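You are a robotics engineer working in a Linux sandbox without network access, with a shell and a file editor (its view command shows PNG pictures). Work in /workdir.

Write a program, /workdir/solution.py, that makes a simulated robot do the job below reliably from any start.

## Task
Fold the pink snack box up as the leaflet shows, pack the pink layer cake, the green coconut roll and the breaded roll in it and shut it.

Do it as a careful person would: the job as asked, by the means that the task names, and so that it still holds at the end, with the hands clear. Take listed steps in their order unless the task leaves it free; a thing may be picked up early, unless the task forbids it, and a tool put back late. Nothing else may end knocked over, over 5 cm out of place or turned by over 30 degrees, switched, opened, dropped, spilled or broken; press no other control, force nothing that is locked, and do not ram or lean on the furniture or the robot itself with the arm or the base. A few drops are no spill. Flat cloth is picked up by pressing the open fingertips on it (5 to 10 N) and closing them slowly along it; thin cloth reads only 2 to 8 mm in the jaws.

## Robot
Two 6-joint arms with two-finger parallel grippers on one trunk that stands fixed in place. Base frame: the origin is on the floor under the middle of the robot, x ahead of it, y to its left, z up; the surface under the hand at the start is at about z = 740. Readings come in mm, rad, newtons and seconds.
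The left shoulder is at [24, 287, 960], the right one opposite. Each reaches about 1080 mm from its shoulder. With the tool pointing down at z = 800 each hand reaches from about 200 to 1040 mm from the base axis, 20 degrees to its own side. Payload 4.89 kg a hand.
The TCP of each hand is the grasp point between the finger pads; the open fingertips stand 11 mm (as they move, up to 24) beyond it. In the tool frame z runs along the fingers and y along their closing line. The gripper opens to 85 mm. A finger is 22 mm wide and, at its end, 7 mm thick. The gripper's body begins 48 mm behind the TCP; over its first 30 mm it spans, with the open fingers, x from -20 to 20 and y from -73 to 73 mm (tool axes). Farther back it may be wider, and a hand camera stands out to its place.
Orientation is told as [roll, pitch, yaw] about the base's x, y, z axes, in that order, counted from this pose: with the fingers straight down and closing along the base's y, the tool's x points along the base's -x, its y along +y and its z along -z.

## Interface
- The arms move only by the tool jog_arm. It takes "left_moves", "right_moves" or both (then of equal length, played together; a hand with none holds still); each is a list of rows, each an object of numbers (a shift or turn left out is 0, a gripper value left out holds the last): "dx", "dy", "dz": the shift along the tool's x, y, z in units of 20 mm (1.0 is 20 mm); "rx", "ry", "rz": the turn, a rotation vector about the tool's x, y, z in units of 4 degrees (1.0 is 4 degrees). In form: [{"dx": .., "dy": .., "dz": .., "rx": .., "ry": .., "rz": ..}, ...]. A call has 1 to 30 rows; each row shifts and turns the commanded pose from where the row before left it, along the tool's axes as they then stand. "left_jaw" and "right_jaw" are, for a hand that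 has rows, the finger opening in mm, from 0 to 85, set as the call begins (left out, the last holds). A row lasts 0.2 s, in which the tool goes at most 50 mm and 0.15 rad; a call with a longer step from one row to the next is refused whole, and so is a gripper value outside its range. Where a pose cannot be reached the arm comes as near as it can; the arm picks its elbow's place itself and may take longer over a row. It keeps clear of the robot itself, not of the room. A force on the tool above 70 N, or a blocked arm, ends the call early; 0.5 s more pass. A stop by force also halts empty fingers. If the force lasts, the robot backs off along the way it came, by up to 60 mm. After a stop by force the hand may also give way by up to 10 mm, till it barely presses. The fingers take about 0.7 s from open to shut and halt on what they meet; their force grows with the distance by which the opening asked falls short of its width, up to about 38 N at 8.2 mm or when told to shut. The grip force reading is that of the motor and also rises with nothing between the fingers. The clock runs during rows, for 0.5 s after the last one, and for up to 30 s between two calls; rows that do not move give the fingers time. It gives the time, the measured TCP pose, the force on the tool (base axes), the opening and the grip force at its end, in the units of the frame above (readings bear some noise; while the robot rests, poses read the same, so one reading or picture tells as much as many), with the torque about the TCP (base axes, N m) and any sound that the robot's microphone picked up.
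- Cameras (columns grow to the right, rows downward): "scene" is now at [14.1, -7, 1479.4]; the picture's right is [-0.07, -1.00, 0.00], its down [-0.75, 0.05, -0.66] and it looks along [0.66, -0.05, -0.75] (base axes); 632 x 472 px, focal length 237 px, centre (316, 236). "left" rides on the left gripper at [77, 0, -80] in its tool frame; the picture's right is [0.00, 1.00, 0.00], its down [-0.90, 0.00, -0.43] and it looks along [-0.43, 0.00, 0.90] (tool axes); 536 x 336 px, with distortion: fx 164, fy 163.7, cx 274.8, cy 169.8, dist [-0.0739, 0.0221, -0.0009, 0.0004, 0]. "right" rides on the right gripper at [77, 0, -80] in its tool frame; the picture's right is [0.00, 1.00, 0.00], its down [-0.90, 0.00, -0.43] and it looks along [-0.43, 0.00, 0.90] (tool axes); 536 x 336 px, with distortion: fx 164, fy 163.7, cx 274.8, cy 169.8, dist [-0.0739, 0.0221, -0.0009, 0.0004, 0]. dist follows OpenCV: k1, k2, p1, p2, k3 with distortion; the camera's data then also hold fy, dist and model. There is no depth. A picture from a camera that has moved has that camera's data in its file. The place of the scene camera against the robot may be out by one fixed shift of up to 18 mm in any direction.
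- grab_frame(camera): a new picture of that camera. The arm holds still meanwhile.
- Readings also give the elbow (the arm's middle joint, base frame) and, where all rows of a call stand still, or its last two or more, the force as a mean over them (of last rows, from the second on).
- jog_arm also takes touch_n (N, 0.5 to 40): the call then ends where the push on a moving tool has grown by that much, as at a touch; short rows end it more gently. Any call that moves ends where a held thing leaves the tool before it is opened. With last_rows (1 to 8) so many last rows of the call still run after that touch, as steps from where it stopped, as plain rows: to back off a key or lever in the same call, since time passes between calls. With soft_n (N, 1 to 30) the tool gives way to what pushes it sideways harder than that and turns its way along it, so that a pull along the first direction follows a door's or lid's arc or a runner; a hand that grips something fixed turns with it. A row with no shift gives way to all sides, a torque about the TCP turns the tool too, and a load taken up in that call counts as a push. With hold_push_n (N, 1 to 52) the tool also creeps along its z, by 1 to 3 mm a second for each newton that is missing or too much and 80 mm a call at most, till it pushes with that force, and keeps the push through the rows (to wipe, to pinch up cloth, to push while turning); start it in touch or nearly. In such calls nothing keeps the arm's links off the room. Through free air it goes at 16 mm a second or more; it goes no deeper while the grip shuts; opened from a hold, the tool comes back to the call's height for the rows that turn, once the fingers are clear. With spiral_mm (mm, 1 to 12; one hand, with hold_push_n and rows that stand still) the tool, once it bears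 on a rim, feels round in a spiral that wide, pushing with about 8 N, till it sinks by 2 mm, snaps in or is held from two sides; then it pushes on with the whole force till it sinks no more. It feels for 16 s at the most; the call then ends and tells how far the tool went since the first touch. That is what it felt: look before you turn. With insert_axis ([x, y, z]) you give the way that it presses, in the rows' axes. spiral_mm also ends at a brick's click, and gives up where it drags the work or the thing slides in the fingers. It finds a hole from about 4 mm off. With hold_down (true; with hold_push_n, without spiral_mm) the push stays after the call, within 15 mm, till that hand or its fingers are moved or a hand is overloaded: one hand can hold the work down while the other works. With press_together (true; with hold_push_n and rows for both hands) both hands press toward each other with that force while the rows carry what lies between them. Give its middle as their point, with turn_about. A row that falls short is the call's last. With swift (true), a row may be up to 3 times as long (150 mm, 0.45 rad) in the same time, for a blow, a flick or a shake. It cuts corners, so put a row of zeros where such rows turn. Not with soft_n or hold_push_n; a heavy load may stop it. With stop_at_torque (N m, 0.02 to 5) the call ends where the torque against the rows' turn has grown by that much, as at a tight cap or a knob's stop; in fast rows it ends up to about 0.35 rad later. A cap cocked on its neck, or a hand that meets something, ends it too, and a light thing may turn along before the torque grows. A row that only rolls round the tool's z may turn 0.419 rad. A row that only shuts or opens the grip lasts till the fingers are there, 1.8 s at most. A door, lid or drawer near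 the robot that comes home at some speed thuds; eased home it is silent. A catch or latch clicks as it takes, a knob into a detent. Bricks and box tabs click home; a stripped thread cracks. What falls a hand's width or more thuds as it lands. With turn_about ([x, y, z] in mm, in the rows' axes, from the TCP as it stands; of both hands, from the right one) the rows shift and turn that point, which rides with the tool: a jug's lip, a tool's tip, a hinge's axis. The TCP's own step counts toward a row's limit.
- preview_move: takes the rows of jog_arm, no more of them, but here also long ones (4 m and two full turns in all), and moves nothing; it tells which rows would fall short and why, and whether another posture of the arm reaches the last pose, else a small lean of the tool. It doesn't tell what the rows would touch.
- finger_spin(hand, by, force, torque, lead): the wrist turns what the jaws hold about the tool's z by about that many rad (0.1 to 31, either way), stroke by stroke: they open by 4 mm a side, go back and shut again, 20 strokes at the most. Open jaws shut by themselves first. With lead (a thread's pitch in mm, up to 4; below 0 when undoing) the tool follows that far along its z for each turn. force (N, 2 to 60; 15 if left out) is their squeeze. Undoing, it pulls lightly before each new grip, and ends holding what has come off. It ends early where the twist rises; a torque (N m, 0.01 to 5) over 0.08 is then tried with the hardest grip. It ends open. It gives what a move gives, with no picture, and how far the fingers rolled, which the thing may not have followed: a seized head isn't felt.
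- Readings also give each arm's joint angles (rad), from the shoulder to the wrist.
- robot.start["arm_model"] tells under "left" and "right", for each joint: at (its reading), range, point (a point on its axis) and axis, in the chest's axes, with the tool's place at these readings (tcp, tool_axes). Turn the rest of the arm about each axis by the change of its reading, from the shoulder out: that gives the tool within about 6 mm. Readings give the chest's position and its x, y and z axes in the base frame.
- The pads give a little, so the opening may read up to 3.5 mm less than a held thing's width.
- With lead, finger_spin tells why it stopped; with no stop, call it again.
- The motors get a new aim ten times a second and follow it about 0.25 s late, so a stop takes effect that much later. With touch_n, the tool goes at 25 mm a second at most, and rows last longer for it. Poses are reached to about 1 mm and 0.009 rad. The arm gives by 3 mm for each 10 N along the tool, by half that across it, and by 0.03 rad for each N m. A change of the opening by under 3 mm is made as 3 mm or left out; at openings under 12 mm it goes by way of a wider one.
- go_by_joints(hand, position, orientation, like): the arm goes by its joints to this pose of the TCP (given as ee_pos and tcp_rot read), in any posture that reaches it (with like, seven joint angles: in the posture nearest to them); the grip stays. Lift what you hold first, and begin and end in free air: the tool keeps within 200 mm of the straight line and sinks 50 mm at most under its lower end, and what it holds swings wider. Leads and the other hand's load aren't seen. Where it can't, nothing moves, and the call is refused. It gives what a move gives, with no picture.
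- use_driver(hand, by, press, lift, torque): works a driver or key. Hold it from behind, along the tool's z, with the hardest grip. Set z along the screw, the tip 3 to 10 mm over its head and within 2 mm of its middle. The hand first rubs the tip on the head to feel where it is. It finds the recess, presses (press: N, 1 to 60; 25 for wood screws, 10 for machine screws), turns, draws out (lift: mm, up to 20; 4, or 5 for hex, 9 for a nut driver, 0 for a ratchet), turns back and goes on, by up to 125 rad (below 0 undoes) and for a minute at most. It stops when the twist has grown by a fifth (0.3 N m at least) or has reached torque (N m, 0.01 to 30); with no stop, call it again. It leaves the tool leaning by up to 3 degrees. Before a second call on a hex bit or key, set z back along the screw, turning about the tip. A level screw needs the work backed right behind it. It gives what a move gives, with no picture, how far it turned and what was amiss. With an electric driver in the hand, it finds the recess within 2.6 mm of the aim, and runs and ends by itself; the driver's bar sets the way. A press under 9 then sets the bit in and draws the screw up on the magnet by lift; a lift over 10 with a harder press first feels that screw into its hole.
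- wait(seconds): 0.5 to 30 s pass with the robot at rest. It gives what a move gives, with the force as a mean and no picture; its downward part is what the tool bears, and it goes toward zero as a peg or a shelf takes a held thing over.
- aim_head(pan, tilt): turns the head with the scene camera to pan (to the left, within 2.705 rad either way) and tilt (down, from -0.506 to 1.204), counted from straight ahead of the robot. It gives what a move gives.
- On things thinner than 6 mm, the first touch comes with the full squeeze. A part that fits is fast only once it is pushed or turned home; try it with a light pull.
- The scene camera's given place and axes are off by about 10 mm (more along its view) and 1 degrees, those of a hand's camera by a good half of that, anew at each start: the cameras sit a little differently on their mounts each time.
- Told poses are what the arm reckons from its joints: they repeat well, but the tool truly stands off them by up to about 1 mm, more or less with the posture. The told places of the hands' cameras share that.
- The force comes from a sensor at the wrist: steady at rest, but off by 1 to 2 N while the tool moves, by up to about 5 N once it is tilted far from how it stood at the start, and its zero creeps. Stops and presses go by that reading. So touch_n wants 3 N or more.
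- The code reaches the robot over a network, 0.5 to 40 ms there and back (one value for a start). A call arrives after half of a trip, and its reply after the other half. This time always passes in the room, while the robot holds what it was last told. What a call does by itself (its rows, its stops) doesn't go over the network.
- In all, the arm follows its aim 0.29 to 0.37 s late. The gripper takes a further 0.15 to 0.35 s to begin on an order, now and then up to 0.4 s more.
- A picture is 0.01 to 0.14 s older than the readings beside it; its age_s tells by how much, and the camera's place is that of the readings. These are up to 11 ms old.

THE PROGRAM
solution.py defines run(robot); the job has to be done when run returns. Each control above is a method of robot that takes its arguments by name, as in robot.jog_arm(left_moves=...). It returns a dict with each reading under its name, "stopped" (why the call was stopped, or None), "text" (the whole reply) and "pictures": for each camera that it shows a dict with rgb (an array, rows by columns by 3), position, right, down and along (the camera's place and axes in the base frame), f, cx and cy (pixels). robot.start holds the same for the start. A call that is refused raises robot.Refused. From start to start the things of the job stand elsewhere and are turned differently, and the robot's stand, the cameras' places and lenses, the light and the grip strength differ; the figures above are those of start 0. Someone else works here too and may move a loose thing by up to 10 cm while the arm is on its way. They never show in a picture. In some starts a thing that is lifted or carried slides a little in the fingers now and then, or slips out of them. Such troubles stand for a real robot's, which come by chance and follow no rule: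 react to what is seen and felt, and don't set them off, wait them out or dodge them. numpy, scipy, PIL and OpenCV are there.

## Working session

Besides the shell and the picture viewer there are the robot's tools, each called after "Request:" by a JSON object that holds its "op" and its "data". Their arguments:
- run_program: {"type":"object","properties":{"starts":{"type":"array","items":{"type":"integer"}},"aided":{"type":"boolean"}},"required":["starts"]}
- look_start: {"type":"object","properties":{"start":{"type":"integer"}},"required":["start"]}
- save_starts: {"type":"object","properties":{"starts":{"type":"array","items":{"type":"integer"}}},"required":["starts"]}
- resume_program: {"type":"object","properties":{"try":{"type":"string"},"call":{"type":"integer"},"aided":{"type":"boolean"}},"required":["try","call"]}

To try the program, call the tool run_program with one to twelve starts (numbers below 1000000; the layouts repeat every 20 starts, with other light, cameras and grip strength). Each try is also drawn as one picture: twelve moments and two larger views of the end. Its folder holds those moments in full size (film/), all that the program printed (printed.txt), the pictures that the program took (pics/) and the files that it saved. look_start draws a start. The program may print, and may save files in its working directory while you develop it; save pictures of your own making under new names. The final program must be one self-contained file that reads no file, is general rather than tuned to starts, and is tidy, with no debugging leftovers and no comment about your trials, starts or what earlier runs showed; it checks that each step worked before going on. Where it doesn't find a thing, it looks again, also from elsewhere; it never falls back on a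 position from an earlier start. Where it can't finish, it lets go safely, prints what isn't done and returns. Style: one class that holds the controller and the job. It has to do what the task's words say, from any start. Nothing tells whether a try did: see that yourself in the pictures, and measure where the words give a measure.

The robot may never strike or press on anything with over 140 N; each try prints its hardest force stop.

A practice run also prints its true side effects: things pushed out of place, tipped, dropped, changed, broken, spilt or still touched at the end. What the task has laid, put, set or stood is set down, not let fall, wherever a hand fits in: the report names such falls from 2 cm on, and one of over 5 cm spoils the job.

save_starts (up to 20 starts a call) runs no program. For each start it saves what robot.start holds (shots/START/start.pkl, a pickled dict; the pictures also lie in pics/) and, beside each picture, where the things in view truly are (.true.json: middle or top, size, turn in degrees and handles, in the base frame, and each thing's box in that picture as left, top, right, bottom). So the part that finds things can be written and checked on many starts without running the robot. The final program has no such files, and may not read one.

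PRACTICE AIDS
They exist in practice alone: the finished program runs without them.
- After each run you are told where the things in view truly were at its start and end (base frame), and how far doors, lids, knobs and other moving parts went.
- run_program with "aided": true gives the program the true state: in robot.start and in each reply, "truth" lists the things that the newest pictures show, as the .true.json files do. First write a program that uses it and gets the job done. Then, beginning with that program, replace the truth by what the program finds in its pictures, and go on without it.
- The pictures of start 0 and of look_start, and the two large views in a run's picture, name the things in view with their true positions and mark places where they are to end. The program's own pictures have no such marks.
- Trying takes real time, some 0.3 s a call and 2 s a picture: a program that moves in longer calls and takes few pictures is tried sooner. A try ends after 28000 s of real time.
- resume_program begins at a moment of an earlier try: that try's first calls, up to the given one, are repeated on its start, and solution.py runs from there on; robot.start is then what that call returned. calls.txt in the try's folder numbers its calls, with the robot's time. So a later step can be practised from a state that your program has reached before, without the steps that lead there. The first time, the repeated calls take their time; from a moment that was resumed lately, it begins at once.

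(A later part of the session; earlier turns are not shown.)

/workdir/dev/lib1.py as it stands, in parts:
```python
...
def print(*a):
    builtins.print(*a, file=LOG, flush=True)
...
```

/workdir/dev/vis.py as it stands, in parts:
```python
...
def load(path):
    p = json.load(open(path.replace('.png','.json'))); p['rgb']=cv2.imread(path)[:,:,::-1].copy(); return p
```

Request:
{"op": "run_program", "data": {"starts": [101,102,104,106,107,109,110], "aided": true}}

```text
start 101: the program ran to its end; ended at 902 s after 446 calls; force stops 0; side effects: none; picture: runs/062_start101/film.png
truly, at the start (base frame, mm): pink snack box middle [669.0, 57.0, 741.0], turned 9.0 degrees; pink layer cake middle [567.0, -208.0, 754.0], turned -92.0 degrees; pink snack box inside top [669.0, 59.0, 743.0], turned 9.0 degrees; green coconut roll middle [642.0, -206.0, 755.0], turned -88.0 degrees; breaded roll middle [717.0, -203.0, 755.0], turned -84.0 degrees; pink snack box left back ear middle [544.0, 129.0, 741.0], turned to 0.0 degrees (shut 90.0, open 0.0); pink snack box left side middle [559.0, 39.0, 741.0], turned to -0.0 degrees (shut 90.0, open 0.0); pink snack box left lid wing middle [541.0, 220.0, 741.0], turned to 0.0 degrees (shut 90.0, open 0.0); pink snack box back wall middle [654.0, 147.0, 741.0], turned to -0.0 degrees (shut 90.0, open 0.0); pink snack box lid middle [640.0, 233.0, 741.0], turned to -0.0 degrees (shut 90.0, open 0.0); pink snack box left front ear middle [573.0, -52.0, 741.0], turned to -0.0 degrees (shut 90.0, open 0.0); square bamboo tray middle [638.0, -480.0, 751.0], turned -90.0 degrees; pink snack box front wall middle [683.0, -34.0, 741.0], turned to -0.0 degrees (shut 90.0, open 0.0); pink snack box lid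 flap middle [627.0, 314.0, 741.0], turned to 0.0 degrees (shut 90.0, open 0.0); steel cake dish middle [642.0, -206.0, 744.0], turned -88.0 degrees; pink snack box right back ear middle [764.0, 165.0, 741.0], turned to 0.0 degrees (shut 90.0, open 0.0)
truly, at the end (base frame, mm): pink snack box wall top middle [600.0, 2.0, 791.0], turned to 93.1 degrees (shut 90.0, open 0.0); pink snack box lid flap middle [600.0, 10.0, 772.0], turned to 87.6 degrees (shut 90.0, open 0.0); pink snack box front wall middle [600.0, -1.0, 767.0], turned to 89.4 degrees (shut 90.0, open 0.0); pink snack box inner wall middle [600.0, 6.0, 766.0], turned to 86.0 degrees (shut 90.0, open 0.0); pink snack box lid middle [599.0, 73.0, 792.0], turned to 91.9 degrees (shut 90.0, open 0.0); pink snack box left lid wing middle [518.0, 68.0, 774.0], turned to 92.1 degrees (shut 90.0, open 0.0); pink snack box left side middle [513.0, 64.0, 767.0], turned to 89.9 degrees (shut 90.0, open 0.0); pink snack box right side middle [686.0, 67.0, 767.0], turned to 89.8 degrees (shut 90.0, open 0.0); pink snack box back wall middle [598.0, 133.0, 767.0], turned to 87.4 degrees (shut 90.0, open 0.0); steel cake dish middle [642.0, -206.0, 744.0], turned -88.0 degrees; leaflet middle [924.0, 40.0, 873.0], turned -90.0 degrees
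truly, parts that move: pink snack box left back ear turns from 90 (shut) to 0 (open) degrees: 0 at the start, -44.6 to 162.7 on the way, 90.7 at the end; pink snack box left side turns from 90 (shut) to 0 (open) degrees: -0 at the start, -0.1 to 150.7 on the way, 89.9 at the end; pink snack box left lid wing turns from 90 (shut) to 0 (open) degrees: 0 at the start, -0.1 to 157.7 on the way, 92.1 at the end; pink snack box back wall turns from 90 (shut) to 0 (open) degrees: -0 at the start, -0 to 90.7 on the way, 87.4 at the end; pink snack box lid turns from 90 (shut) to 0 (open) degrees: -0 at the start, -0 to 91.9 on the way, 91.9 at the end; pink snack box left front ear turns from 90 (shut) to 0 (open) degrees: -0 at the start, -44.7 to 154.3 on the way, 89.6 at the end; pink snack box front wall turns from 90 (shut) to 0 (open) degrees: -0 at the start, -0 to 90.6 on the way, 89.4 at the end; pink snack box lid flap turns from 90 (shut) to 0 (open) degrees: 0 at the start, 0 to 110.6 on the way, 87.6 at the end
The box is folded, packed and shut.

start 102: the program ran to its end; ended at 908 s after 456 calls; force stops 0; side effects: none; picture: runs/062_start102/film.png
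truly, at the start (base frame, mm): pink snack box middle [656.0, 71.0, 741.0], turned -11.0 degrees; pink layer cake middle [575.0, -205.0, 754.0], turned -96.0 degrees; pink snack box inside top [656.0, 72.0, 743.0], turned -11.0 degrees; green coconut roll middle [650.0, -207.0, 755.0], turned -92.0 degrees; breaded roll middle [725.0, -209.0, 755.0], turned -88.0 degrees; steel cake dish middle [650.0, -207.0, 744.0], turned -92.0 degrees; square bamboo tray middle [638.0, -480.0, 751.0], turned -90.0 degrees; pink snack box left back ear middle [563.0, 181.0, 741.0], turned to 0.0 degrees (shut 90.0, open 0.0); pink snack box left lid wing middle [591.0, 268.0, 741.0], turned to 0.0 degrees (shut 90.0, open 0.0); pink snack box left side middle [546.0, 92.0, 741.0], turned to -0.0 degrees (shut 90.0, open 0.0); pink snack box inner wall middle [628.0, -75.0, 741.0], turned to -0.0 degrees (shut 90.0, open 0.0); pink snack box back wall middle [673.0, 161.0, 741.0], turned to -0.0 degrees (shut 90.0, open 0.0); pink snack box lid middle [689.0, 246.0, 741.0], turned to -0.0 degrees (shut 90.0, open 0.0); pink snack box wall top middle [633.0, -47.0, 741.0], turned to -0.0 degrees (shut 90.0, open 0.0); pink snack box left front ear middle [529.0, 1.0, 741.0], turned to -0.0 degrees (shut 90.0, open 0.0); pink snack box lid flap middle [705.0, 326.0, 741.0], turned to 0.0 degrees (shut 90.0, open 0.0)
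truly, at the end (base frame, mm): pink snack box wall top middle [590.0, 5.0, 791.0], turned to 92.9 degrees (shut 90.0, open 0.0); pink snack box lid flap middle [590.0, 13.0, 770.0], turned to 86.9 degrees (shut 90.0, open 0.0); pink snack box front wall middle [590.0, 2.0, 767.0], turned to 89.4 degrees (shut 90.0, open 0.0); pink snack box inner wall middle [590.0, 9.0, 767.0], turned to 86.3 degrees (shut 90.0, open 0.0); pink snack box lid middle [592.0, 76.0, 791.0], turned to 92.8 degrees (shut 90.0, open 0.0); pink snack box left lid wing middle [512.0, 76.0, 773.0], turned to 93.6 degrees (shut 90.0, open 0.0); pink snack box left side middle [506.0, 72.0, 767.0], turned to 89.9 degrees (shut 90.0, open 0.0); pink snack box right side middle [679.0, 65.0, 767.0], turned to 89.8 degrees (shut 90.0, open 0.0); pink snack box back wall middle [595.0, 136.0, 767.0], turned to 87.5 degrees (shut 90.0, open 0.0); steel cake dish middle [650.0, -207.0, 744.0], turned -92.0 degrees; leaflet middle [924.0, 40.0, 873.0], turned -90.0 degrees
truly, parts that move: pink snack box left back ear turns from 90 (shut) to 0 (open) degrees: 0 at the start, -39.8 to 162.5 on the way, 89.4 at the end; pink snack box left lid wing turns from 90 (shut) to 0 (open) degrees: 0 at the start, 0 to 159.7 on the way, 93.6 at the end; pink snack box left side turns from 90 (shut) to 0 (open) degrees: -0 at the start, -0.1 to 149.5 on the way, 89.9 at the end; pink snack box inner wall turns from 90 (shut) to 0 (open) degrees: -0 at the start, -0.8 to 109.6 on the way, 86.3 at the end; pink snack box back wall turns from 90 (shut) to 0 (open) degrees: -0 at the start, -0 to 90.7 on the way, 87.5 at the end; pink snack box lid turns from 90 (shut) to 0 (open) degrees: -0 at the start, -0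 to 92.8 on the way, 92.8 at the end; pink snack box wall top turns from 90 (shut) to 0 (open) degrees: -0 at the start, -0.1 to 98 on the way, 92.9 at the end; pink snack box left front ear turns from 90 (shut) to 0 (open) degrees: -0 at the start, -39.8 to 152.4 on the way, 89.6 at the end
The box is folded, packed and shut.

start 104: the program ran to its end; ended at 887 s after 446 calls; force stops 0; side effects: none; picture: runs/062_start104/film.png
truly, at the start (base frame, mm): pink snack box middle [656.0, 21.0, 741.0], turned 5.0 degrees; pink layer cake middle [720.0, -253.0, 754.0], turned 81.0 degrees; pink snack box inside top [656.0, 22.0, 743.0], turned 5.0 degrees; green coconut roll middle [645.0, -247.0, 755.0], turned 85.0 degrees; breaded roll middle [570.0, -240.0, 755.0], turned 89.0 degrees; pink snack box left lid wing middle [539.0, 192.0, 741.0], turned to 0.0 degrees (shut 90.0, open 0.0); pink snack box left back ear middle [537.0, 101.0, 741.0], turned to 0.0 degrees (shut 90.0, open 0.0); square bamboo tray middle [638.0, -480.0, 751.0], turned -90.0 degrees; pink snack box lid middle [640.0, 198.0, 741.0], turned to -0.0 degrees (shut 90.0, open 0.0); pink snack box back wall middle [648.0, 112.0, 741.0], turned to -0.0 degrees (shut 90.0, open 0.0); pink snack box left side middle [545.0, 10.0, 741.0], turned to -0.0 degrees (shut 90.0, open 0.0); steel cake dish middle [645.0, -247.0, 744.0], turned 85.0 degrees; pink snack box lid flap middle [632.0, 280.0, 741.0], turned to 0.0 degrees (shut 90.0, open 0.0); pink snack box right lid wing middle [740.0, 210.0, 741.0], turned to 0.0 degrees (shut 90.0, open 0.0); pink snack box right back ear middle [759.0, 122.0, 741.0], turned to 0.0 degrees (shut 90.0, open 0.0); pink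 snack box left front ear middle [554.0, -82.0, 741.0], turned to -0.0 degrees (shut 90.0, open 0.0)
truly, at the end (base frame, mm): pink snack box wall top middle [601.0, -36.0, 791.0], turned to 93.2 degrees (shut 90.0, open 0.0); pink snack box lid flap middle [601.0, -28.0, 772.0], turned to 87.7 degrees (shut 90.0, open 0.0); pink snack box front wall middle [601.0, -39.0, 767.0], turned to 89.4 degrees (shut 90.0, open 0.0); pink snack box inner wall middle [601.0, -32.0, 766.0], turned to 86.0 degrees (shut 90.0, open 0.0); pink snack box lid middle [600.0, 35.0, 792.0], turned to 91.9 degrees (shut 90.0, open 0.0); pink snack box left lid wing middle [519.0, 30.0, 774.0], turned to 92.9 degrees (shut 90.0, open 0.0); pink snack box left side middle [514.0, 26.0, 767.0], turned to 89.9 degrees (shut 90.0, open 0.0); pink snack box right side middle [687.0, 29.0, 767.0], turned to 89.8 degrees (shut 90.0, open 0.0); pink snack box back wall middle [599.0, 95.0, 767.0], turned to 87.4 degrees (shut 90.0, open 0.0); steel cake dish middle [645.0, -247.0, 744.0], turned 85.0 degrees; leaflet middle [924.0, 40.0, 873.0], turned -90.0 degrees
truly, parts that move: pink snack box left lid wing turns from 90 (shut) to 0 (open) degrees: 0 at the start, 0 to 158.6 on the way, 92.9 at the end; pink snack box left back ear turns from 90 (shut) to 0 (open) degrees: 0 at the start, -45.4 to 162.8 on the way, 90 at the end; pink snack box lid turns from 90 (shut) to 0 (open) degrees: -0 at the start, -0 to 91.9 on the way, 91.9 at the end; pink snack box back wall turns from 90 (shut) to 0 (open) degrees: -0 at the start, -0.1 to 90.7 on the way, 87.4 at the end; pink snack box left side turns from 90 (shut) to 0 (open) degrees: -0 at the start, -0 to 150.9 on the way, 89.9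 at the end; pink snack box lid flap turns from 90 (shut) to 0 (open) degrees: 0 at the start, 0 to 111.6 on the way, 87.7 at the end; pink snack box right lid wing turns from 90 (shut) to 0 (open) degrees: 0 at the start, 0 to 159.4 on the way, 93.5 at the end; pink snack box right back ear turns from 90 (shut) to 0 (open) degrees: 0 at the start, -30.9 to 160.8 on the way, 89.9 at the end
The box is folded, packed and shut.

start 106: the program ran to its end; ended at 915 s after 453 calls; force stops 0; side effects: none; picture: runs/062_start106/film.png
truly, at the start (base frame, mm): pink snack box middle [665.0, 69.0, 741.0], turned 10.0 degrees; pink layer cake middle [576.0, -213.0, 754.0], turned -96.0 degrees; pink snack box inside top [664.0, 70.0, 743.0], turned 10.0 degrees; green coconut roll middle [651.0, -216.0, 755.0], turned -92.0 degrees; breaded roll middle [725.0, -219.0, 755.0], turned -88.0 degrees; pink snack box left back ear middle [540.0, 140.0, 741.0], turned to 0.0 degrees (shut 90.0, open 0.0); pink snack box left lid wing middle [535.0, 231.0, 741.0], turned to 0.0 degrees (shut 90.0, open 0.0); steel cake dish middle [651.0, -216.0, 744.0], turned -92.0 degrees; pink snack box back wall middle [649.0, 159.0, 741.0], turned to -0.0 degrees (shut 90.0, open 0.0); pink snack box left side middle [555.0, 50.0, 741.0], turned to -0.0 degrees (shut 90.0, open 0.0); pink snack box lid middle [635.0, 245.0, 741.0], turned to -0.0 degrees (shut 90.0, open 0.0); pink snack box lid flap middle [622.0, 325.0, 741.0], turned to 0.0 degrees (shut 90.0, open 0.0); pink snack box left front ear middle [570.0, -41.0, 741.0], turned to -0.0 degrees (shut 90.0, open 0.0); pink snack box inner wall middle [689.0, -77.0, 741.0], turned to -0.0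 degrees (shut 90.0, open 0.0); pink snack box right lid wing middle [734.0, 264.0, 741.0], turned to 0.0 degrees (shut 90.0, open 0.0); pink snack box right back ear middle [760.0, 177.0, 741.0], turned to 0.0 degrees (shut 90.0, open 0.0)
truly, at the end (base frame, mm): pink snack box wall top middle [604.0, -7.0, 791.0], turned to 93.2 degrees (shut 90.0, open 0.0); pink snack box lid flap middle [604.0, 1.0, 772.0], turned to 87.7 degrees (shut 90.0, open 0.0); pink snack box front wall middle [604.0, -10.0, 767.0], turned to 89.4 degrees (shut 90.0, open 0.0); pink snack box inner wall middle [604.0, -3.0, 766.0], turned to 86.0 degrees (shut 90.0, open 0.0); pink snack box lid middle [603.0, 64.0, 792.0], turned to 91.9 degrees (shut 90.0, open 0.0); pink snack box left lid wing middle [522.0, 59.0, 774.0], turned to 94.4 degrees (shut 90.0, open 0.0); pink snack box right side middle [690.0, 58.0, 767.0], turned to 89.8 degrees (shut 90.0, open 0.0); pink snack box left side middle [517.0, 55.0, 767.0], turned to 89.9 degrees (shut 90.0, open 0.0); steel cake dish middle [651.0, -216.0, 744.0], turned -92.0 degrees; leaflet middle [924.0, 40.0, 873.0], turned -90.0 degrees
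truly, parts that move: pink snack box left back ear turns from 90 (shut) to 0 (open) degrees: 0 at the start, -41.4 to 162 on the way, 89.4 at the end; pink snack box left lid wing turns from 90 (shut) to 0 (open) degrees: 0 at the start, 0 to 161 on the way, 94.4 at the end; pink snack box back wall turns from 90 (shut) to 0 (open) degrees: -0 at the start, -0.1 to 90.7 on the way, 87.1 at the end; pink snack box left side turns from 90 (shut) to 0 (open) degrees: -0 at the start, -0 to 149.9 on the way, 89.9 at the end; pink snack box lid turns from 90 (shut) to 0 (open) degrees: -0 at the start, -0 to 91.9 on the way, 91.9 at the end; pink snack box lid flap turns from 90 (shut) to 0 (open) degrees: 0 at the start, 0 to 110.9 on the way, 87.7 at the end; pink snack box left front ear turns from 90 (shut) to 0 (open) degrees: -0 at the start, -41.4 to 153.5 on the way, 89.6 at the end; pink snack box inner wall turns from 90 (shut) to 0 (open) degrees: -0 at the start, -1.4 to 109.1 on the way, 86 at the end
The box is folded, packed and shut.

start 107: the program ran to its end; ended at 758 s after 364 calls; force stops 0; side effects: none; picture: runs/062_start107/film.png
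truly, at the start (base frame, mm): pink snack box middle [654.0, -95.0, 741.0], turned 0.0 degrees; pink layer cake middle [757.0, -322.0, 754.0], turned 90.0 degrees; pink snack box inside top [654.0, -93.0, 743.0], turned 0.0 degrees; green coconut roll middle [682.0, -327.0, 755.0], turned 94.0 degrees; breaded roll middle [607.0, -332.0, 755.0], turned 98.0 degrees; pink snack box left back ear middle [542.0, -4.0, 741.0], turned to 0.0 degrees (shut 90.0, open 0.0); pink snack box left lid wing middle [553.0, 86.0, 741.0], turned to 0.0 degrees (shut 90.0, open 0.0); pink snack box back wall middle [654.0, -3.0, 741.0], turned to -0.0 degrees (shut 90.0, open 0.0); square bamboo tray middle [638.0, -580.0, 751.0], turned -90.0 degrees; pink snack box left side middle [542.0, -95.0, 741.0], turned to -0.0 degrees (shut 90.0, open 0.0); pink snack box lid middle [654.0, 83.0, 741.0], turned to -0.0 degrees (shut 90.0, open 0.0); steel cake dish middle [682.0, -327.0, 744.0], turned 94.0 degrees; pink snack box lid flap middle [654.0, 165.0, 741.0], turned to 0.0 degrees (shut 90.0, open 0.0); pink snack box right lid wing middle [754.0, 86.0, 741.0], turned to 0.0 degrees (shut 90.0, open 0.0); pink snack box left front ear middle [542.0, -188.0, 741.0], turned to -0.0 degrees (shut 90.0, open 0.0); pink snack box right back ear middle [765.0, -4.0, 741.0], turned to 0.0 degrees (shut 90.0, open 0.0)
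truly, at the end (base frame, mm): pink snack box middle [595.0, -53.0, 742.0], turned 1.0 degrees; pink layer cake middle [728.0, -332.0, 754.0], turned 88.0 degrees; pink snack box inside top [595.0, -52.0, 743.0], turned 1.0 degrees; green coconut roll middle [682.0, -327.0, 755.0], turned 94.0 degrees; breaded roll middle [607.0, -332.0, 755.0], turned 98.0 degrees; pink snack box wall top middle [596.0, -117.0, 791.0], turned to 93.5 degrees (shut 90.0, open 0.0); pink snack box lid flap middle [594.0, 82.0, 906.0], turned to 62.5 degrees (shut 90.0, open 0.0); pink snack box front wall middle [596.0, -120.0, 767.0], turned to 89.5 degrees (shut 90.0, open 0.0); pink snack box inner wall middle [596.0, -113.0, 766.0], turned to 85.6 degrees (shut 90.0, open 0.0); pink snack box lid middle [594.0, 72.0, 834.0], turned to 22.4 degrees (shut 90.0, open 0.0); steel cake dish middle [682.0, -327.0, 744.0], turned 94.0 degrees; pink snack box right lid wing middle [675.0, 57.0, 844.0], turned to 94.4 degrees (shut 90.0, open 0.0); pink snack box left lid wing middle [513.0, 55.0, 844.0], turned to 93.6 degrees (shut 90.0, open 0.0); pink snack box left side middle [509.0, -54.0, 767.0], turned to 89.9 degrees (shut 90.0, open 0.0); pink snack box right side middle [682.0, -53.0, 767.0], turned to 89.9 degrees (shut 90.0, open 0.0); pink snack box back wall middle [594.0, 31.0, 759.0], turned to 45.1 degrees (shut 90.0, open 0.0)
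truly, parts that move: pink snack box left back ear turns from 90 (shut) to 0 (open) degrees: 0 at the start, -43.7 to 162.7 on the way, 95.5 at the end; pink snack box left lid wing turns from 90 (shut) to 0 (open) degrees: 0 at the start, -0.1 to 158.6 on the way, 93.6 at the end; pink snack box back wall turns from 90 (shut) to 0 (open) degrees: -0 at the start, -0.1 to 88.3 on the way, 45.1 at the end; pink snack box left side turns from 90 (shut) to 0 (open) degrees: -0 at the start, -0.1 to 150.5 on the way, 89.9 at the end; pink snack box lid turns from 90 (shut) to 0 (open) degrees: -0 at the start, -0 to 43.2 on the way, 22.4 at the end; pink snack box lid flap turns from 90 (shut) to 0 (open) degrees: 0 at the start, 0 to 113.3 on the way, 62.5 at the end; pink snack box right lid wing turns from 90 (shut) to 0 (open) degrees: 0 at the start, 0 to 160.7 on the way, 94.4 at the end; pink snack box left front ear turns from 90 (shut) to 0 (open) degrees: -0 at the start, -43.7 to 152.7 on the way, 89.6 at the end
Not done: packing it, shutting it (stopped in row 8 (right hand): the force on the tool changed by as much as was asked; the commanded pose now lies on the row's line, as far along as the tool got).

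start 109: the program ran to its end; ended at 730 s after 366 calls; force stops 0; side effects: none; picture: runs/062_start109/film.png
truly, at the start (base frame, mm): pink snack box middle [652.0, 59.0, 741.0], turned 8.0 degrees; pink layer cake middle [561.0, -241.0, 754.0], turned -92.0 degrees; pink snack box inside top [652.0, 61.0, 743.0], turned 8.0 degrees; green coconut roll middle [636.0, -238.0, 755.0], turned -88.0 degrees; breaded roll middle [711.0, -236.0, 755.0], turned -84.0 degrees; pink snack box back wall middle [639.0, 150.0, 741.0], turned to -0.0 degrees (shut 90.0, open 0.0); pink snack box left side middle [542.0, 43.0, 741.0], turned to -0.0 degrees (shut 90.0, open 0.0); pink snack box front wall middle [665.0, -32.0, 741.0], turned to -0.0 degrees (shut 90.0, open 0.0); pink snack box left back ear middle [528.0, 133.0, 741.0], turned to 0.0 degrees (shut 90.0, open 0.0); pink snack box right side middle [763.0, 75.0, 741.0], turned to -0.0 degrees (shut 90.0, open 0.0); pink snack box right back ear middle [749.0, 165.0, 741.0], turned to 0.0 degrees (shut 90.0, open 0.0); pink snack box wall top middle [669.0, -60.0, 741.0], turned to -0.0 degrees (shut 90.0, open 0.0); pink snack box lid middle [626.0, 235.0, 741.0], turned to -0.0 degrees (shut 90.0, open 0.0); pink snack box left front ear middle [555.0, -49.0, 741.0], turned to -0.0 degrees (shut 90.0, open 0.0); pink snack box right front ear middle [776.0, -16.0, 741.0], turned to -0.0 degrees (shut 90.0, open 0.0); pink snack box inner wall middle [674.0, -88.0, 741.0], turned to -0.0 degrees (shut 90.0, open 0.0)
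truly, at the end (base frame, mm): pink snack box middle [600.0, 37.0, 742.0], turned 1.0 degrees; pink layer cake middle [591.0, -247.0, 754.0], turned -93.0 degrees; pink snack box inside top [600.0, 39.0, 743.0], turned 1.0 degrees; green coconut roll middle [636.0, -238.0, 755.0], turned -88.0 degrees; breaded roll middle [711.0, -236.0, 755.0], turned -84.0 degrees; pink snack box wall top middle [600.0, -26.0, 791.0], turned to 93.5 degrees (shut 90.0, open 0.0); pink snack box lid flap middle [598.0, 174.0, 906.0], turned to 61.4 degrees (shut 90.0, open 0.0); pink snack box front wall middle [601.0, -30.0, 767.0], turned to 89.5 degrees (shut 90.0, open 0.0); pink snack box inner wall middle [600.0, -22.0, 766.0], turned to 85.7 degrees (shut 90.0, open 0.0); steel cake dish middle [636.0, -238.0, 744.0], turned -88.0 degrees; pink snack box lid middle [598.0, 163.0, 833.0], turned to 23.0 degrees (shut 90.0, open 0.0); pink snack box right lid wing middle [679.0, 149.0, 843.0], turned to 94.8 degrees (shut 90.0, open 0.0); pink snack box left lid wing middle [517.0, 146.0, 843.0], turned to 93.1 degrees (shut 90.0, open 0.0); pink snack box left side middle [513.0, 36.0, 767.0], turned to 89.9 degrees (shut 90.0, open 0.0); pink snack box right side middle [686.0, 38.0, 767.0], turned to 89.8 degrees (shut 90.0, open 0.0); pink snack box back wall middle [599.0, 122.0, 759.0], turned to 44.3 degrees (shut 90.0, open 0.0)
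truly, parts that move: pink snack box back wall turns from 90 (shut) to 0 (open) degrees: -0 at the start, -0 to 86.7 on the way, 44.3 at the end; pink snack box left side turns from 90 (shut) to 0 (open) degrees: -0 at the start, -0.1 to 150.6 on the way, 89.9 at the end; pink snack box front wall turns from 90 (shut) to 0 (open) degrees: -0 at the start, -0 to 90.6 on the way, 89.5 at the end; pink snack box left back ear turns from 90 (shut) to 0 (open) degrees: 0 at the start, -44.1 to 161.7 on the way, 94.7 at the end; pink snack box right side turns from 90 (shut) to 0 (open) degrees: -0 at the start, -0 to 147.1 on the way, 89.8 at the end; pink snack box right back ear turns from 90 (shut) to 0 (open) degrees: 0 at the start, -29.2 to 162.1 on the way, 94.9 at the end; pink snack box wall top turns from 90 (shut) to 0 (open) degrees: -0 at the start, -0 to 98 on the way, 93.5 at the end; pink snack box lid turns from 90 (shut) to 0 (open) degrees: -0 at the start, -0 to 43.8 on the way, 23 at the end
Not done: packing it, shutting it (stopped in row 8 (right hand): the force on the tool changed by as much as was asked; the commanded pose now lies on the row's line, as far along as the tool got).

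start 110: the program ran to its end; ended at 907 s after 444 calls; force stops 0; side effects: none; picture: runs/062_start110/film.png
truly, at the start (base frame, mm): pink snack box middle [673.0, 31.0, 741.0], turned 5.0 degrees; pink layer cake middle [586.0, -215.0, 754.0], turned -100.0 degrees; pink snack box inside top [673.0, 32.0, 743.0], turned 5.0 degrees; green coconut roll middle [660.0, -223.0, 755.0], turned -96.0 degrees; breaded roll middle [735.0, -231.0, 755.0], turned -92.0 degrees; pink snack box back wall middle [666.0, 122.0, 741.0], turned to -0.0 degrees (shut 90.0, open 0.0); pink snack box lid middle [659.0, 208.0, 741.0], turned to -0.0 degrees (shut 90.0, open 0.0); pink snack box left back ear middle [555.0, 113.0, 741.0], turned to 0.0 degrees (shut 90.0, open 0.0); pink snack box right back ear middle [777.0, 130.0, 741.0], turned to 0.0 degrees (shut 90.0, open 0.0); pink snack box left lid wing middle [558.0, 203.0, 741.0], turned to 0.0 degrees (shut 90.0, open 0.0); pink snack box right lid wing middle [759.0, 219.0, 741.0], turned to 0.0 degrees (shut 90.0, open 0.0); pink snack box left side middle [562.0, 22.0, 741.0], turned to -0.0 degrees (shut 90.0, open 0.0); pink snack box right side middle [784.0, 39.0, 741.0], turned to -0.0 degrees (shut 90.0, open 0.0); pink snack box lid flap middle [652.0, 290.0, 741.0], turned to 0.0 degrees (shut 90.0, open 0.0); leaflet middle [918.0, 36.0, 873.0], turned -89.0 degrees; pink snack box front wall middle [680.0, -61.0, 741.0], turned to -0.0 degrees (shut 90.0, open 0.0)
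truly, at the end (base frame, mm): pink snack box wall top middle [598.0, -15.0, 791.0], turned to 93.6 degrees (shut 90.0, open 0.0); pink snack box lid flap middle [598.0, -6.0, 771.0], turned to 87.3 degrees (shut 90.0, open 0.0); pink snack box front wall middle [598.0, -18.0, 767.0], turned to 89.4 degrees (shut 90.0, open 0.0); pink snack box inner wall middle [598.0, -11.0, 766.0], turned to 85.6 degrees (shut 90.0, open 0.0); pink snack box lid middle [597.0, 56.0, 792.0], turned to 92.3 degrees (shut 90.0, open 0.0); pink snack box left side middle [511.0, 48.0, 767.0], turned to 90.2 degrees (shut 90.0, open 0.0); pink snack box right side middle [684.0, 50.0, 767.0], turned to 90.2 degrees (shut 90.0, open 0.0); pink snack box back wall middle [597.0, 117.0, 767.0], turned to 87.5 degrees (shut 90.0, open 0.0); steel cake dish middle [660.0, -223.0, 744.0], turned -96.0 degrees; leaflet middle [918.0, 36.0, 873.0], turned -89.0 degrees
truly, parts that move: pink snack box back wall turns from 90 (shut) to 0 (open) degrees: -0 at the start, -0 to 90.7 on the way, 87.5 at the end; pink snack box lid turns from 90 (shut) to 0 (open) degrees: -0 at the start, -0 to 92.3 on the way, 92.3 at the end; pink snack box left back ear turns from 90 (shut) to 0 (open) degrees: 0 at the start, -42.6 to 163.1 on the way, 89.8 at the end; pink snack box right back ear turns from 90 (shut) to 0 (open) degrees: 0 at the start, -27.9 to 163.9 on the way, 89.8 at the end; pink snack box left lid wing turns from 90 (shut) to 0 (open) degrees: 0 at the start, 0 to 160.5 on the way, 94.6 at the end; pink snack box right lid wing turns from 90 (shut) to 0 (open) degrees: 0 at the start, 0 to 160.1 on the way, 94.3 at the end; pink snack box left side turns from 90 (shut) to 0 (open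) degrees: -0 at the start, -0 to 150.2 on the way, 90.2 at the end; pink snack box right side turns from 90 (shut) to 0 (open) degrees: -0 at the start, -0 to 146.8 on the way, 90.2 at the end
The box is folded, packed and shut.
```

```bash
cd /workdir; for s in 101 102 104 106 107 109 110; do echo "--- $s"; grep -E "SETBACK|FAILED|TEXT" runs/062_start$s/log.txt | cut -c1-140 | head -8; done; grep -A30 "== pack" runs/062_start109/log.txt | cut -c1-150 | head -24; grep -A22 "== shut_lid" runs/062_start101/log.txt | cut -c1-150
```

```text
--- 101
334 TEXT ['heard: click, click']
--- 102
368 TEXT ['heard: click, click']
--- 104
344 TEXT ['heard: click, click']
702 TEXT ["stopped in row 16 (right hand): the force on the tool changed by as much as was asked; the commanded pose now lies on the row's l
--- 106
360 TEXT ['heard: click, click']
--- 107
341 TEXT ['heard: click, click']
692 TEXT ["stopped in row 8 (right hand): the force on the tool changed by as much as was asked; the commanded pose now lies on the row's li
692 SETBACK pack stopped in row 8 (right hand): the force on the tool changed by as much as was asked; the commanded pose now lies on the ro
707 TEXT ["stopped in row 8 (right hand): the force on the tool changed by as much as was asked; the commanded pose now lies on the row's li
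707 SETBACK pack stopped in row 8 (right hand): the force on the tool changed by as much as was asked; the commanded pose now lies on the ro
721 TEXT ["stopped in row 8 (right hand): the force on the tool changed by as much as was asked; the commanded pose now lies on the row's li
721 SETBACK pack stopped in row 8 (right hand): the force on the tool changed by as much as was asked; the commanded pose now lies on the ro
737 TEXT ["stopped in row 8 (right hand): the force on the tool changed by as much as was asked; the commanded pose now lies on the row's li
--- 109
333 TEXT ['heard: click, click']
668 TEXT ["stopped in row 6 (right hand): the force on the tool changed by as much as was asked; the commanded pose now lies on the row's li
668 SETBACK pack stopped in row 6 (right hand): the force on the tool changed by as much as was asked; the commanded pose now lies on the ro
682 TEXT ["stopped in row 7 (right hand): the force on the tool changed by as much as was asked; the commanded pose now lies on the row's li
682 SETBACK pack stopped in row 7 (right hand): the force on the tool changed by as much as was asked; the commanded pose now lies on the ro
695 TEXT ["stopped in row 7 (right hand): the force on the tool changed by as much as was asked; the commanded pose now lies on the row's li
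695 SETBACK pack stopped in row 7 (right hand): the force on the tool changed by as much as was asked; the commanded pose now lies on the ro
710 TEXT ["stopped in row 8 (right hand): the force on the tool changed by as much as was asked; the commanded pose now lies on the row's li
--- 110
345 TEXT ['heard: click, click']
720 TEXT ["stopped in row 16 (right hand): the force on the tool changed by as much as was asked; the commanded pose now lies on the row's l
657 == pack pink layer cake -48.0 call 310
659  fit 37 r  err -0.6,-1.0,-0.5
661  snack 38 pink  -42,-275,-1 true -41,-277,14,-3 c0.98
664  snack 39 pink  -12,-283,-4 true -11,-283,14,-4 c0.88
666  snack 40 pink  -12,-281,-4 true -11,-283,14,-4 c0.96
668 TEXT ["stopped in row 6 (right hand): the force on the tool changed by as much as was asked; the commanded pose now lies on the row's line, as far
668 SETBACK pack stopped in row 6 (right hand): the force on the tool changed by as much as was asked; the commanded pose now lies on the row's line, 
674  fit 41 r  err -0.9,-0.6,-0.5
676  snack 42 pink  -11,-283,-4 true -11,-283,14,-4 c1.03
679  snack 43 pink  -11,-282,-4 true -11,-283,14,-4 c0.97
682 TEXT ["stopped in row 7 (right hand): the force on the tool changed by as much as was asked; the commanded pose now lies on the row's line, as far
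682 SETBACK pack stopped in row 7 (right hand): the force on the tool changed by as much as was asked; the commanded pose now lies on the row's line, 
687  fit 44 r  err -0.8,-0.8,-0.3
690  snack 45 pink  -12,-283,-4 true -11,-283,14,-4 c1.02
692  snack 46 pink  -12,-282,-4 true -11,-283,14,-4 c0.98
695 TEXT ["stopped in row 7 (right hand): the force on the tool changed by as much as was asked; the commanded pose now lies on the row's line, as far
695 SETBACK pack stopped in row 7 (right hand): the force on the tool changed by as much as was asked; the commanded pose now lies on the row's line, 
700  fit 47 r  err -0.9,0.6,-0.8
702  snack 48 pink  -10,-285,-4 true -9,-285,14,-3 c1.02
705  snack 49 pink  -10,-285,-4 true -9,-285,14,-3 c0.92
708  snack 50 pink  -10,-283,-4 true -9,-285,14,-3 c0.99
710 TEXT ["stopped in row 8 (right hand): the force on the tool changed by as much as was asked; the commanded pose now lies on the row's line, as far
710 SETBACK pack stopped in row 8 (right hand): the force on the tool changed by as much as was asked; the commanded pose now lies on the row's line, 
715  fit 51 r  err -0.9,-0.7,-0.4
805 == shut_lid call 402
813  fit 56 r  err -0.4,-1.1,0.2
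824  fit 57 l  err -1.3,1.2,-0.3
839  . swung 1.8,28.5,83.1 L 1,1,1 R -0,-1,13 BW=91 LID=51
844  . low 1.6,42.3,63.6 L 1,0,3 R -1,0,-0 LID=65
849  . push 0.2,-49.8,52.6 L -1,3,6 R -1,-2,5 LID=61 FLA=108
850  . lower 1.8,43.6,61.9 L -1,0,8 R -1,-2,5 LID=69
852  . lean 0.1,-50.1,57.3 L -1,1,8 R 1,-1,0 BW=89
856  . shut 1.4,44.3,57.2 L -1,3,4 R -0,-2,0 BW=87 LID=82 FLA=105 FBE=92 NBE=92
863  . free 1.7,43.4,56.6 L -0,0,3 R 0,1,-1 FLA=94
867  fit 58 r  err -0.0,-0.5,-0.7 BW 85/87 LID 84/83 FLA 87/93
883  . press 0.0,-24.5,53.2 L -0,0,-1 R -0,1,0 LID=92 FLA=88
902  fit 59 r  err 0.1,-1.2,0.2 BW 81 LID 97/92 FLA 87/88
```

```bash
cd /workdir; grep -E "^3(1[6-9]|2[0-9]|3[0-1]) " runs/062_start109/all.txt | sed 's/l \[.*\] r /r /' | cut -c1-150; grep -A8 "== pack" runs/062_start107/log.txt | cut -c1-100;  grep -E "^3(1[6-9]|2[0-1]) " runs/062_start107/all.txt | sed 's/l \[.*\] r /r /' | cut -c1-150; cat dev/off.py; grep -B3 -A3 "row 16" runs/062_start104/log.txt runs/062_start110/log.txt | cut -c1-130; python3 - <<'E'
import pickle
d=pickle.load(open('/workdir/runs/062_start109/s040.pkl','rb'))
for k in ('steel cake dish','pink layer cake','green coconut roll','breaded roll'): print(d['truth'][k])
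E
```

```text
317 665.6 r [ -11.5 -282.3   37.7] e[ 0.1  0.7 -0.3] f[ 0.3  1.6 -0.3] 54.5 0.1
319 667.9 r [ -11.1 -282.6   22.1] e[ 0.5 -1.1 14.1] f[ 0.5  1.1 -0.2] 54.5 0.1
320 669.3 r [ -11.6 -282.6  130.7] e[-0.5  0.   0.7] f[-0.1  1.3 -0.8] 54.5 0.1
321 671.4 r [  -0.  -169.7  130.6] e[-0.   0.3  0.6] f[ 0.2 -0.1 -0.6] 0.0 28.6
322 672.2 r [  -0.  -169.7  130.6] e[0. 0. 0.] f[ 0.3 -0.1 -0.6] 0.0 27.7
323 673.7 r [  0.1 -69.7 124.3] e[ 0.1  0.3 -0.7] f[ 0.9 -0.6 -0.4] 0.0 28.3
325 676.3 r [ -11.7 -222.4  124.7] e[-0.4 -0.6 -0.3] f[ 0.7  1.2 -0.2] 50.0 0.1
327 679.2 r [ -11.1 -283.8   38.5] e[ 0.3 -0.5  0.5] f[0.2 1.  0.1] 54.0 0.0
329 681.6 r [ -11.4 -281.6   22. ] e[-0.1  0.2 14. ] f[0.5 1.3 0.2] 54.0 0.0
330 683.0 r [ -11.8 -281.8  130.2] e[-0.4 -0.2  0.2] f[ 0.2  1.  -0.6] 54.0 0.1
331 684.5 r [   0.3 -169.5  130. ] e[ 0.3  0.5 -0. ] f[ 0.5  0.6 -0.2] 0.0 28.3
680 == pack pink layer cake 48.0 call 308
682  fit 37 r  err 0.5,-2.6,-0.4
685  snack 38 pink  159,-268,-1 true 159,-268,14,-1 c1.00
688  snack 39 pink  129,-277,-1 true 130,-278,14,-3 c0.88
690  snack 40 pink  129,-277,-1 true 130,-278,14,-3 c0.89
692 TEXT ["stopped in row 8 (right hand): the force on the tool changed by as much as was asked; the
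692 SETBACK pack stopped in row 8 (right hand): the force on the tool changed by as much as was aske
698  fit 41 r  err 0.4,-2.5,-0.3
701  snack 42 pink  129,-279,-1 true 129,-278,14,-3 c1.12
317 692.2 r [ 129.  -276.5   21.8] e[-0.5  0.5 13.8] f[ 1.8 -1.2 -0.5] 53.9 0.2
318 693.7 r [ 129.3 -276.5  130. ] e[ 0.3 -0.   0. ] f[ 1.2 -0.  -0.3] 53.9 0.1
319 695.7 r [  -0.3 -170.4  130.4] e[-0.3 -0.4  0.4] f[ 0.9 -0.1  0. ] 0.0 28.0
320 696.6 r [  -0.2 -170.5  130.2] e[0. 0. 0.] f[ 1.1 -0.5  0. ] 0.0 27.9
321 698.1 r [ -0.8 -69.5 124.8] e[-0.8  0.5 -0.2] f[ 1.7 -0.3  0.4] 0.0 27.5
import sys,pickle,glob,time,numpy as np,cv2
sys.path.insert(0,'/workdir/dev')
from core import *
np.set_printoptions(precision=1,suppress=True,linewidth=200)
def L(f): return pickle.load(open(f,'rb'))
def draw(view,spot,folds,k=2):
    im=cv2.resize(np.clip(view.rgb,0,255).astype(np.uint8),None,fx=k,fy=k,interpolation=cv2.INTER_CUBIC)
    im[cv2.resize((view.pink==0).astype(np.uint8),None,fx=k,fy=k)>0,2]+=60
    for o in box_outlines(spot,folds,view.place):
        cv2.polylines(im,[np.round((to_pixels(view,o)*k+(k-1)/2)*16).astype(np.int32)],True,(0,255,255),1,cv2.LINE_AA,4)
    c,f,n=match_edges(view,spot,folds,3)
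    for p in f: cv2.circle(im,tuple(np.round(p*k+(k-1)/2).astype(int).tolist()),1,(255,255,0),-1)
    return im
def mont(ims,cols,out='/workdir/v/a.png'):
    ims=list(ims)
    while len(ims)%cols: ims.append(ims[0]*0)
    cv2.imwrite(out,np.vstack([np.hstack(ims[i:i+cols]) for i in range(0,len(ims),cols)])[:,:,::-1])
TN={n:'pink snack box '+n.replace('near','left').replace('far','right').replace('wing','lid wing').replace('flap','lid flap') for n in PANELS}
def truth(d):
    T=d['truth']; b=T['pink snack box']
    return np.array([*b['centre'][:2],b['yaw']]),{n:(T[t]['now'] if t in T else 0.) for n,t in TN.items()}
class Rb: start={}
def rig(d,bal,m):
    class R:
        start=d['state']
        def grab_frame(camera): return {'pictures':{camera:d['pic']}}
    b=BoxPacker(R); b.balance[d['cam']]=bal; b.mounts[d['cam']]=m
    return b,b.look(d['cam'])
def shot(run,i):
    d=L(f'/workdir/runs/{run}/s{i:03d}.pkl'); d['pic']['rgb']=cv2.imdecode(d['pic']['png'],1)
    class R:
        start=d['state']
        def grab_frame(camera): return {'pictures':{camera:d['pic']}}
    b=BoxPacker(R)
    for k in ('mounts','balance','spot','folds','loose'): setattr(b,k,d[k])
    return d,b,b.look(d['cam'])
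def pinkim(v,k=2): return cv2.resize(np.dstack([(v.pink*127+128).astype(np.uint8)]*3),None,fx=k,fy=k)
runs/062_start104/log.txt-696 between pads 0.66
runs/062_start104/log.txt-696  fit 41 r  err -0.2,-0.2,-0.0
runs/062_start104/log.txt-696  snack 41 pink  51,3,2 true 48,2,74,0 c0.54
runs/062_start104/log.txt:702 TEXT ["stopped in row 16 (right hand): the force on the tool changed by as much as was asked; the co
runs/062_start104/log.txt-702  . down 48.1,5.9,10.8 L 0,0,-0 R 0,2,-1 BW=45
runs/062_start104/log.txt-708  fit 42 r  err 0.6,-1.7,0.1
runs/062_start104/log.txt-708  snack 42 pink  46,8,-1 true 47,6,13,-0 c0.80
--
runs/062_start110/log.txt-713 between pads 0.60
runs/062_start110/log.txt-713  fit 41 r  err 0.0,-1.1,-0.2
runs/062_start110/log.txt-713  snack 41 pink  -46,6,-4 true -48,5,74,-1 c0.60
runs/062_start110/log.txt:720 TEXT ["stopped in row 16 (right hand): the force on the tool changed by as much as was asked; the co
runs/062_start110/log.txt-720  . down -47.8,3.7,10.1 L -1,0,-0 R 0,-1,0 BW=45
runs/062_start110/log.txt-725  fit 42 r  err 0.1,-1.2,-0.3
runs/062_start110/log.txt-725  snack 42 pink  -46,4,-1 true -46,4,13,-1 c0.79
{'name': 'steel cake dish', 'centre': [636.0, -238.0, 744.0], 'size': [100.0, 250.0, 8.0], 'yaw': -88.0, 'tilt': 0, 'foot_top_z': [740.0, 748.0]}
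{'name': 'pink layer cake', 'centre': [591.0, -247.0, 754.0], 'size': [66.0, 32.0, 21.0], 'yaw': -93.0, 'tilt': 0, 'foot_top_z': [744.0, 765.0]}
{'name': 'green coconut roll', 'centre': [636.0, -238.0, 755.0], 'size': [72.0, 30.0, 22.0], 'yaw': -88.0, 'tilt': 0, 'foot_top_z': [744.0, 766.0]}
{'name': 'breaded roll', 'centre': [711.0, -236.0, 755.0], 'size': [70.0, 32.0, 22.0], 'yaw': -84.0, 'tilt': 0, 'foot_top_z': [744.0, 766.0]}
```

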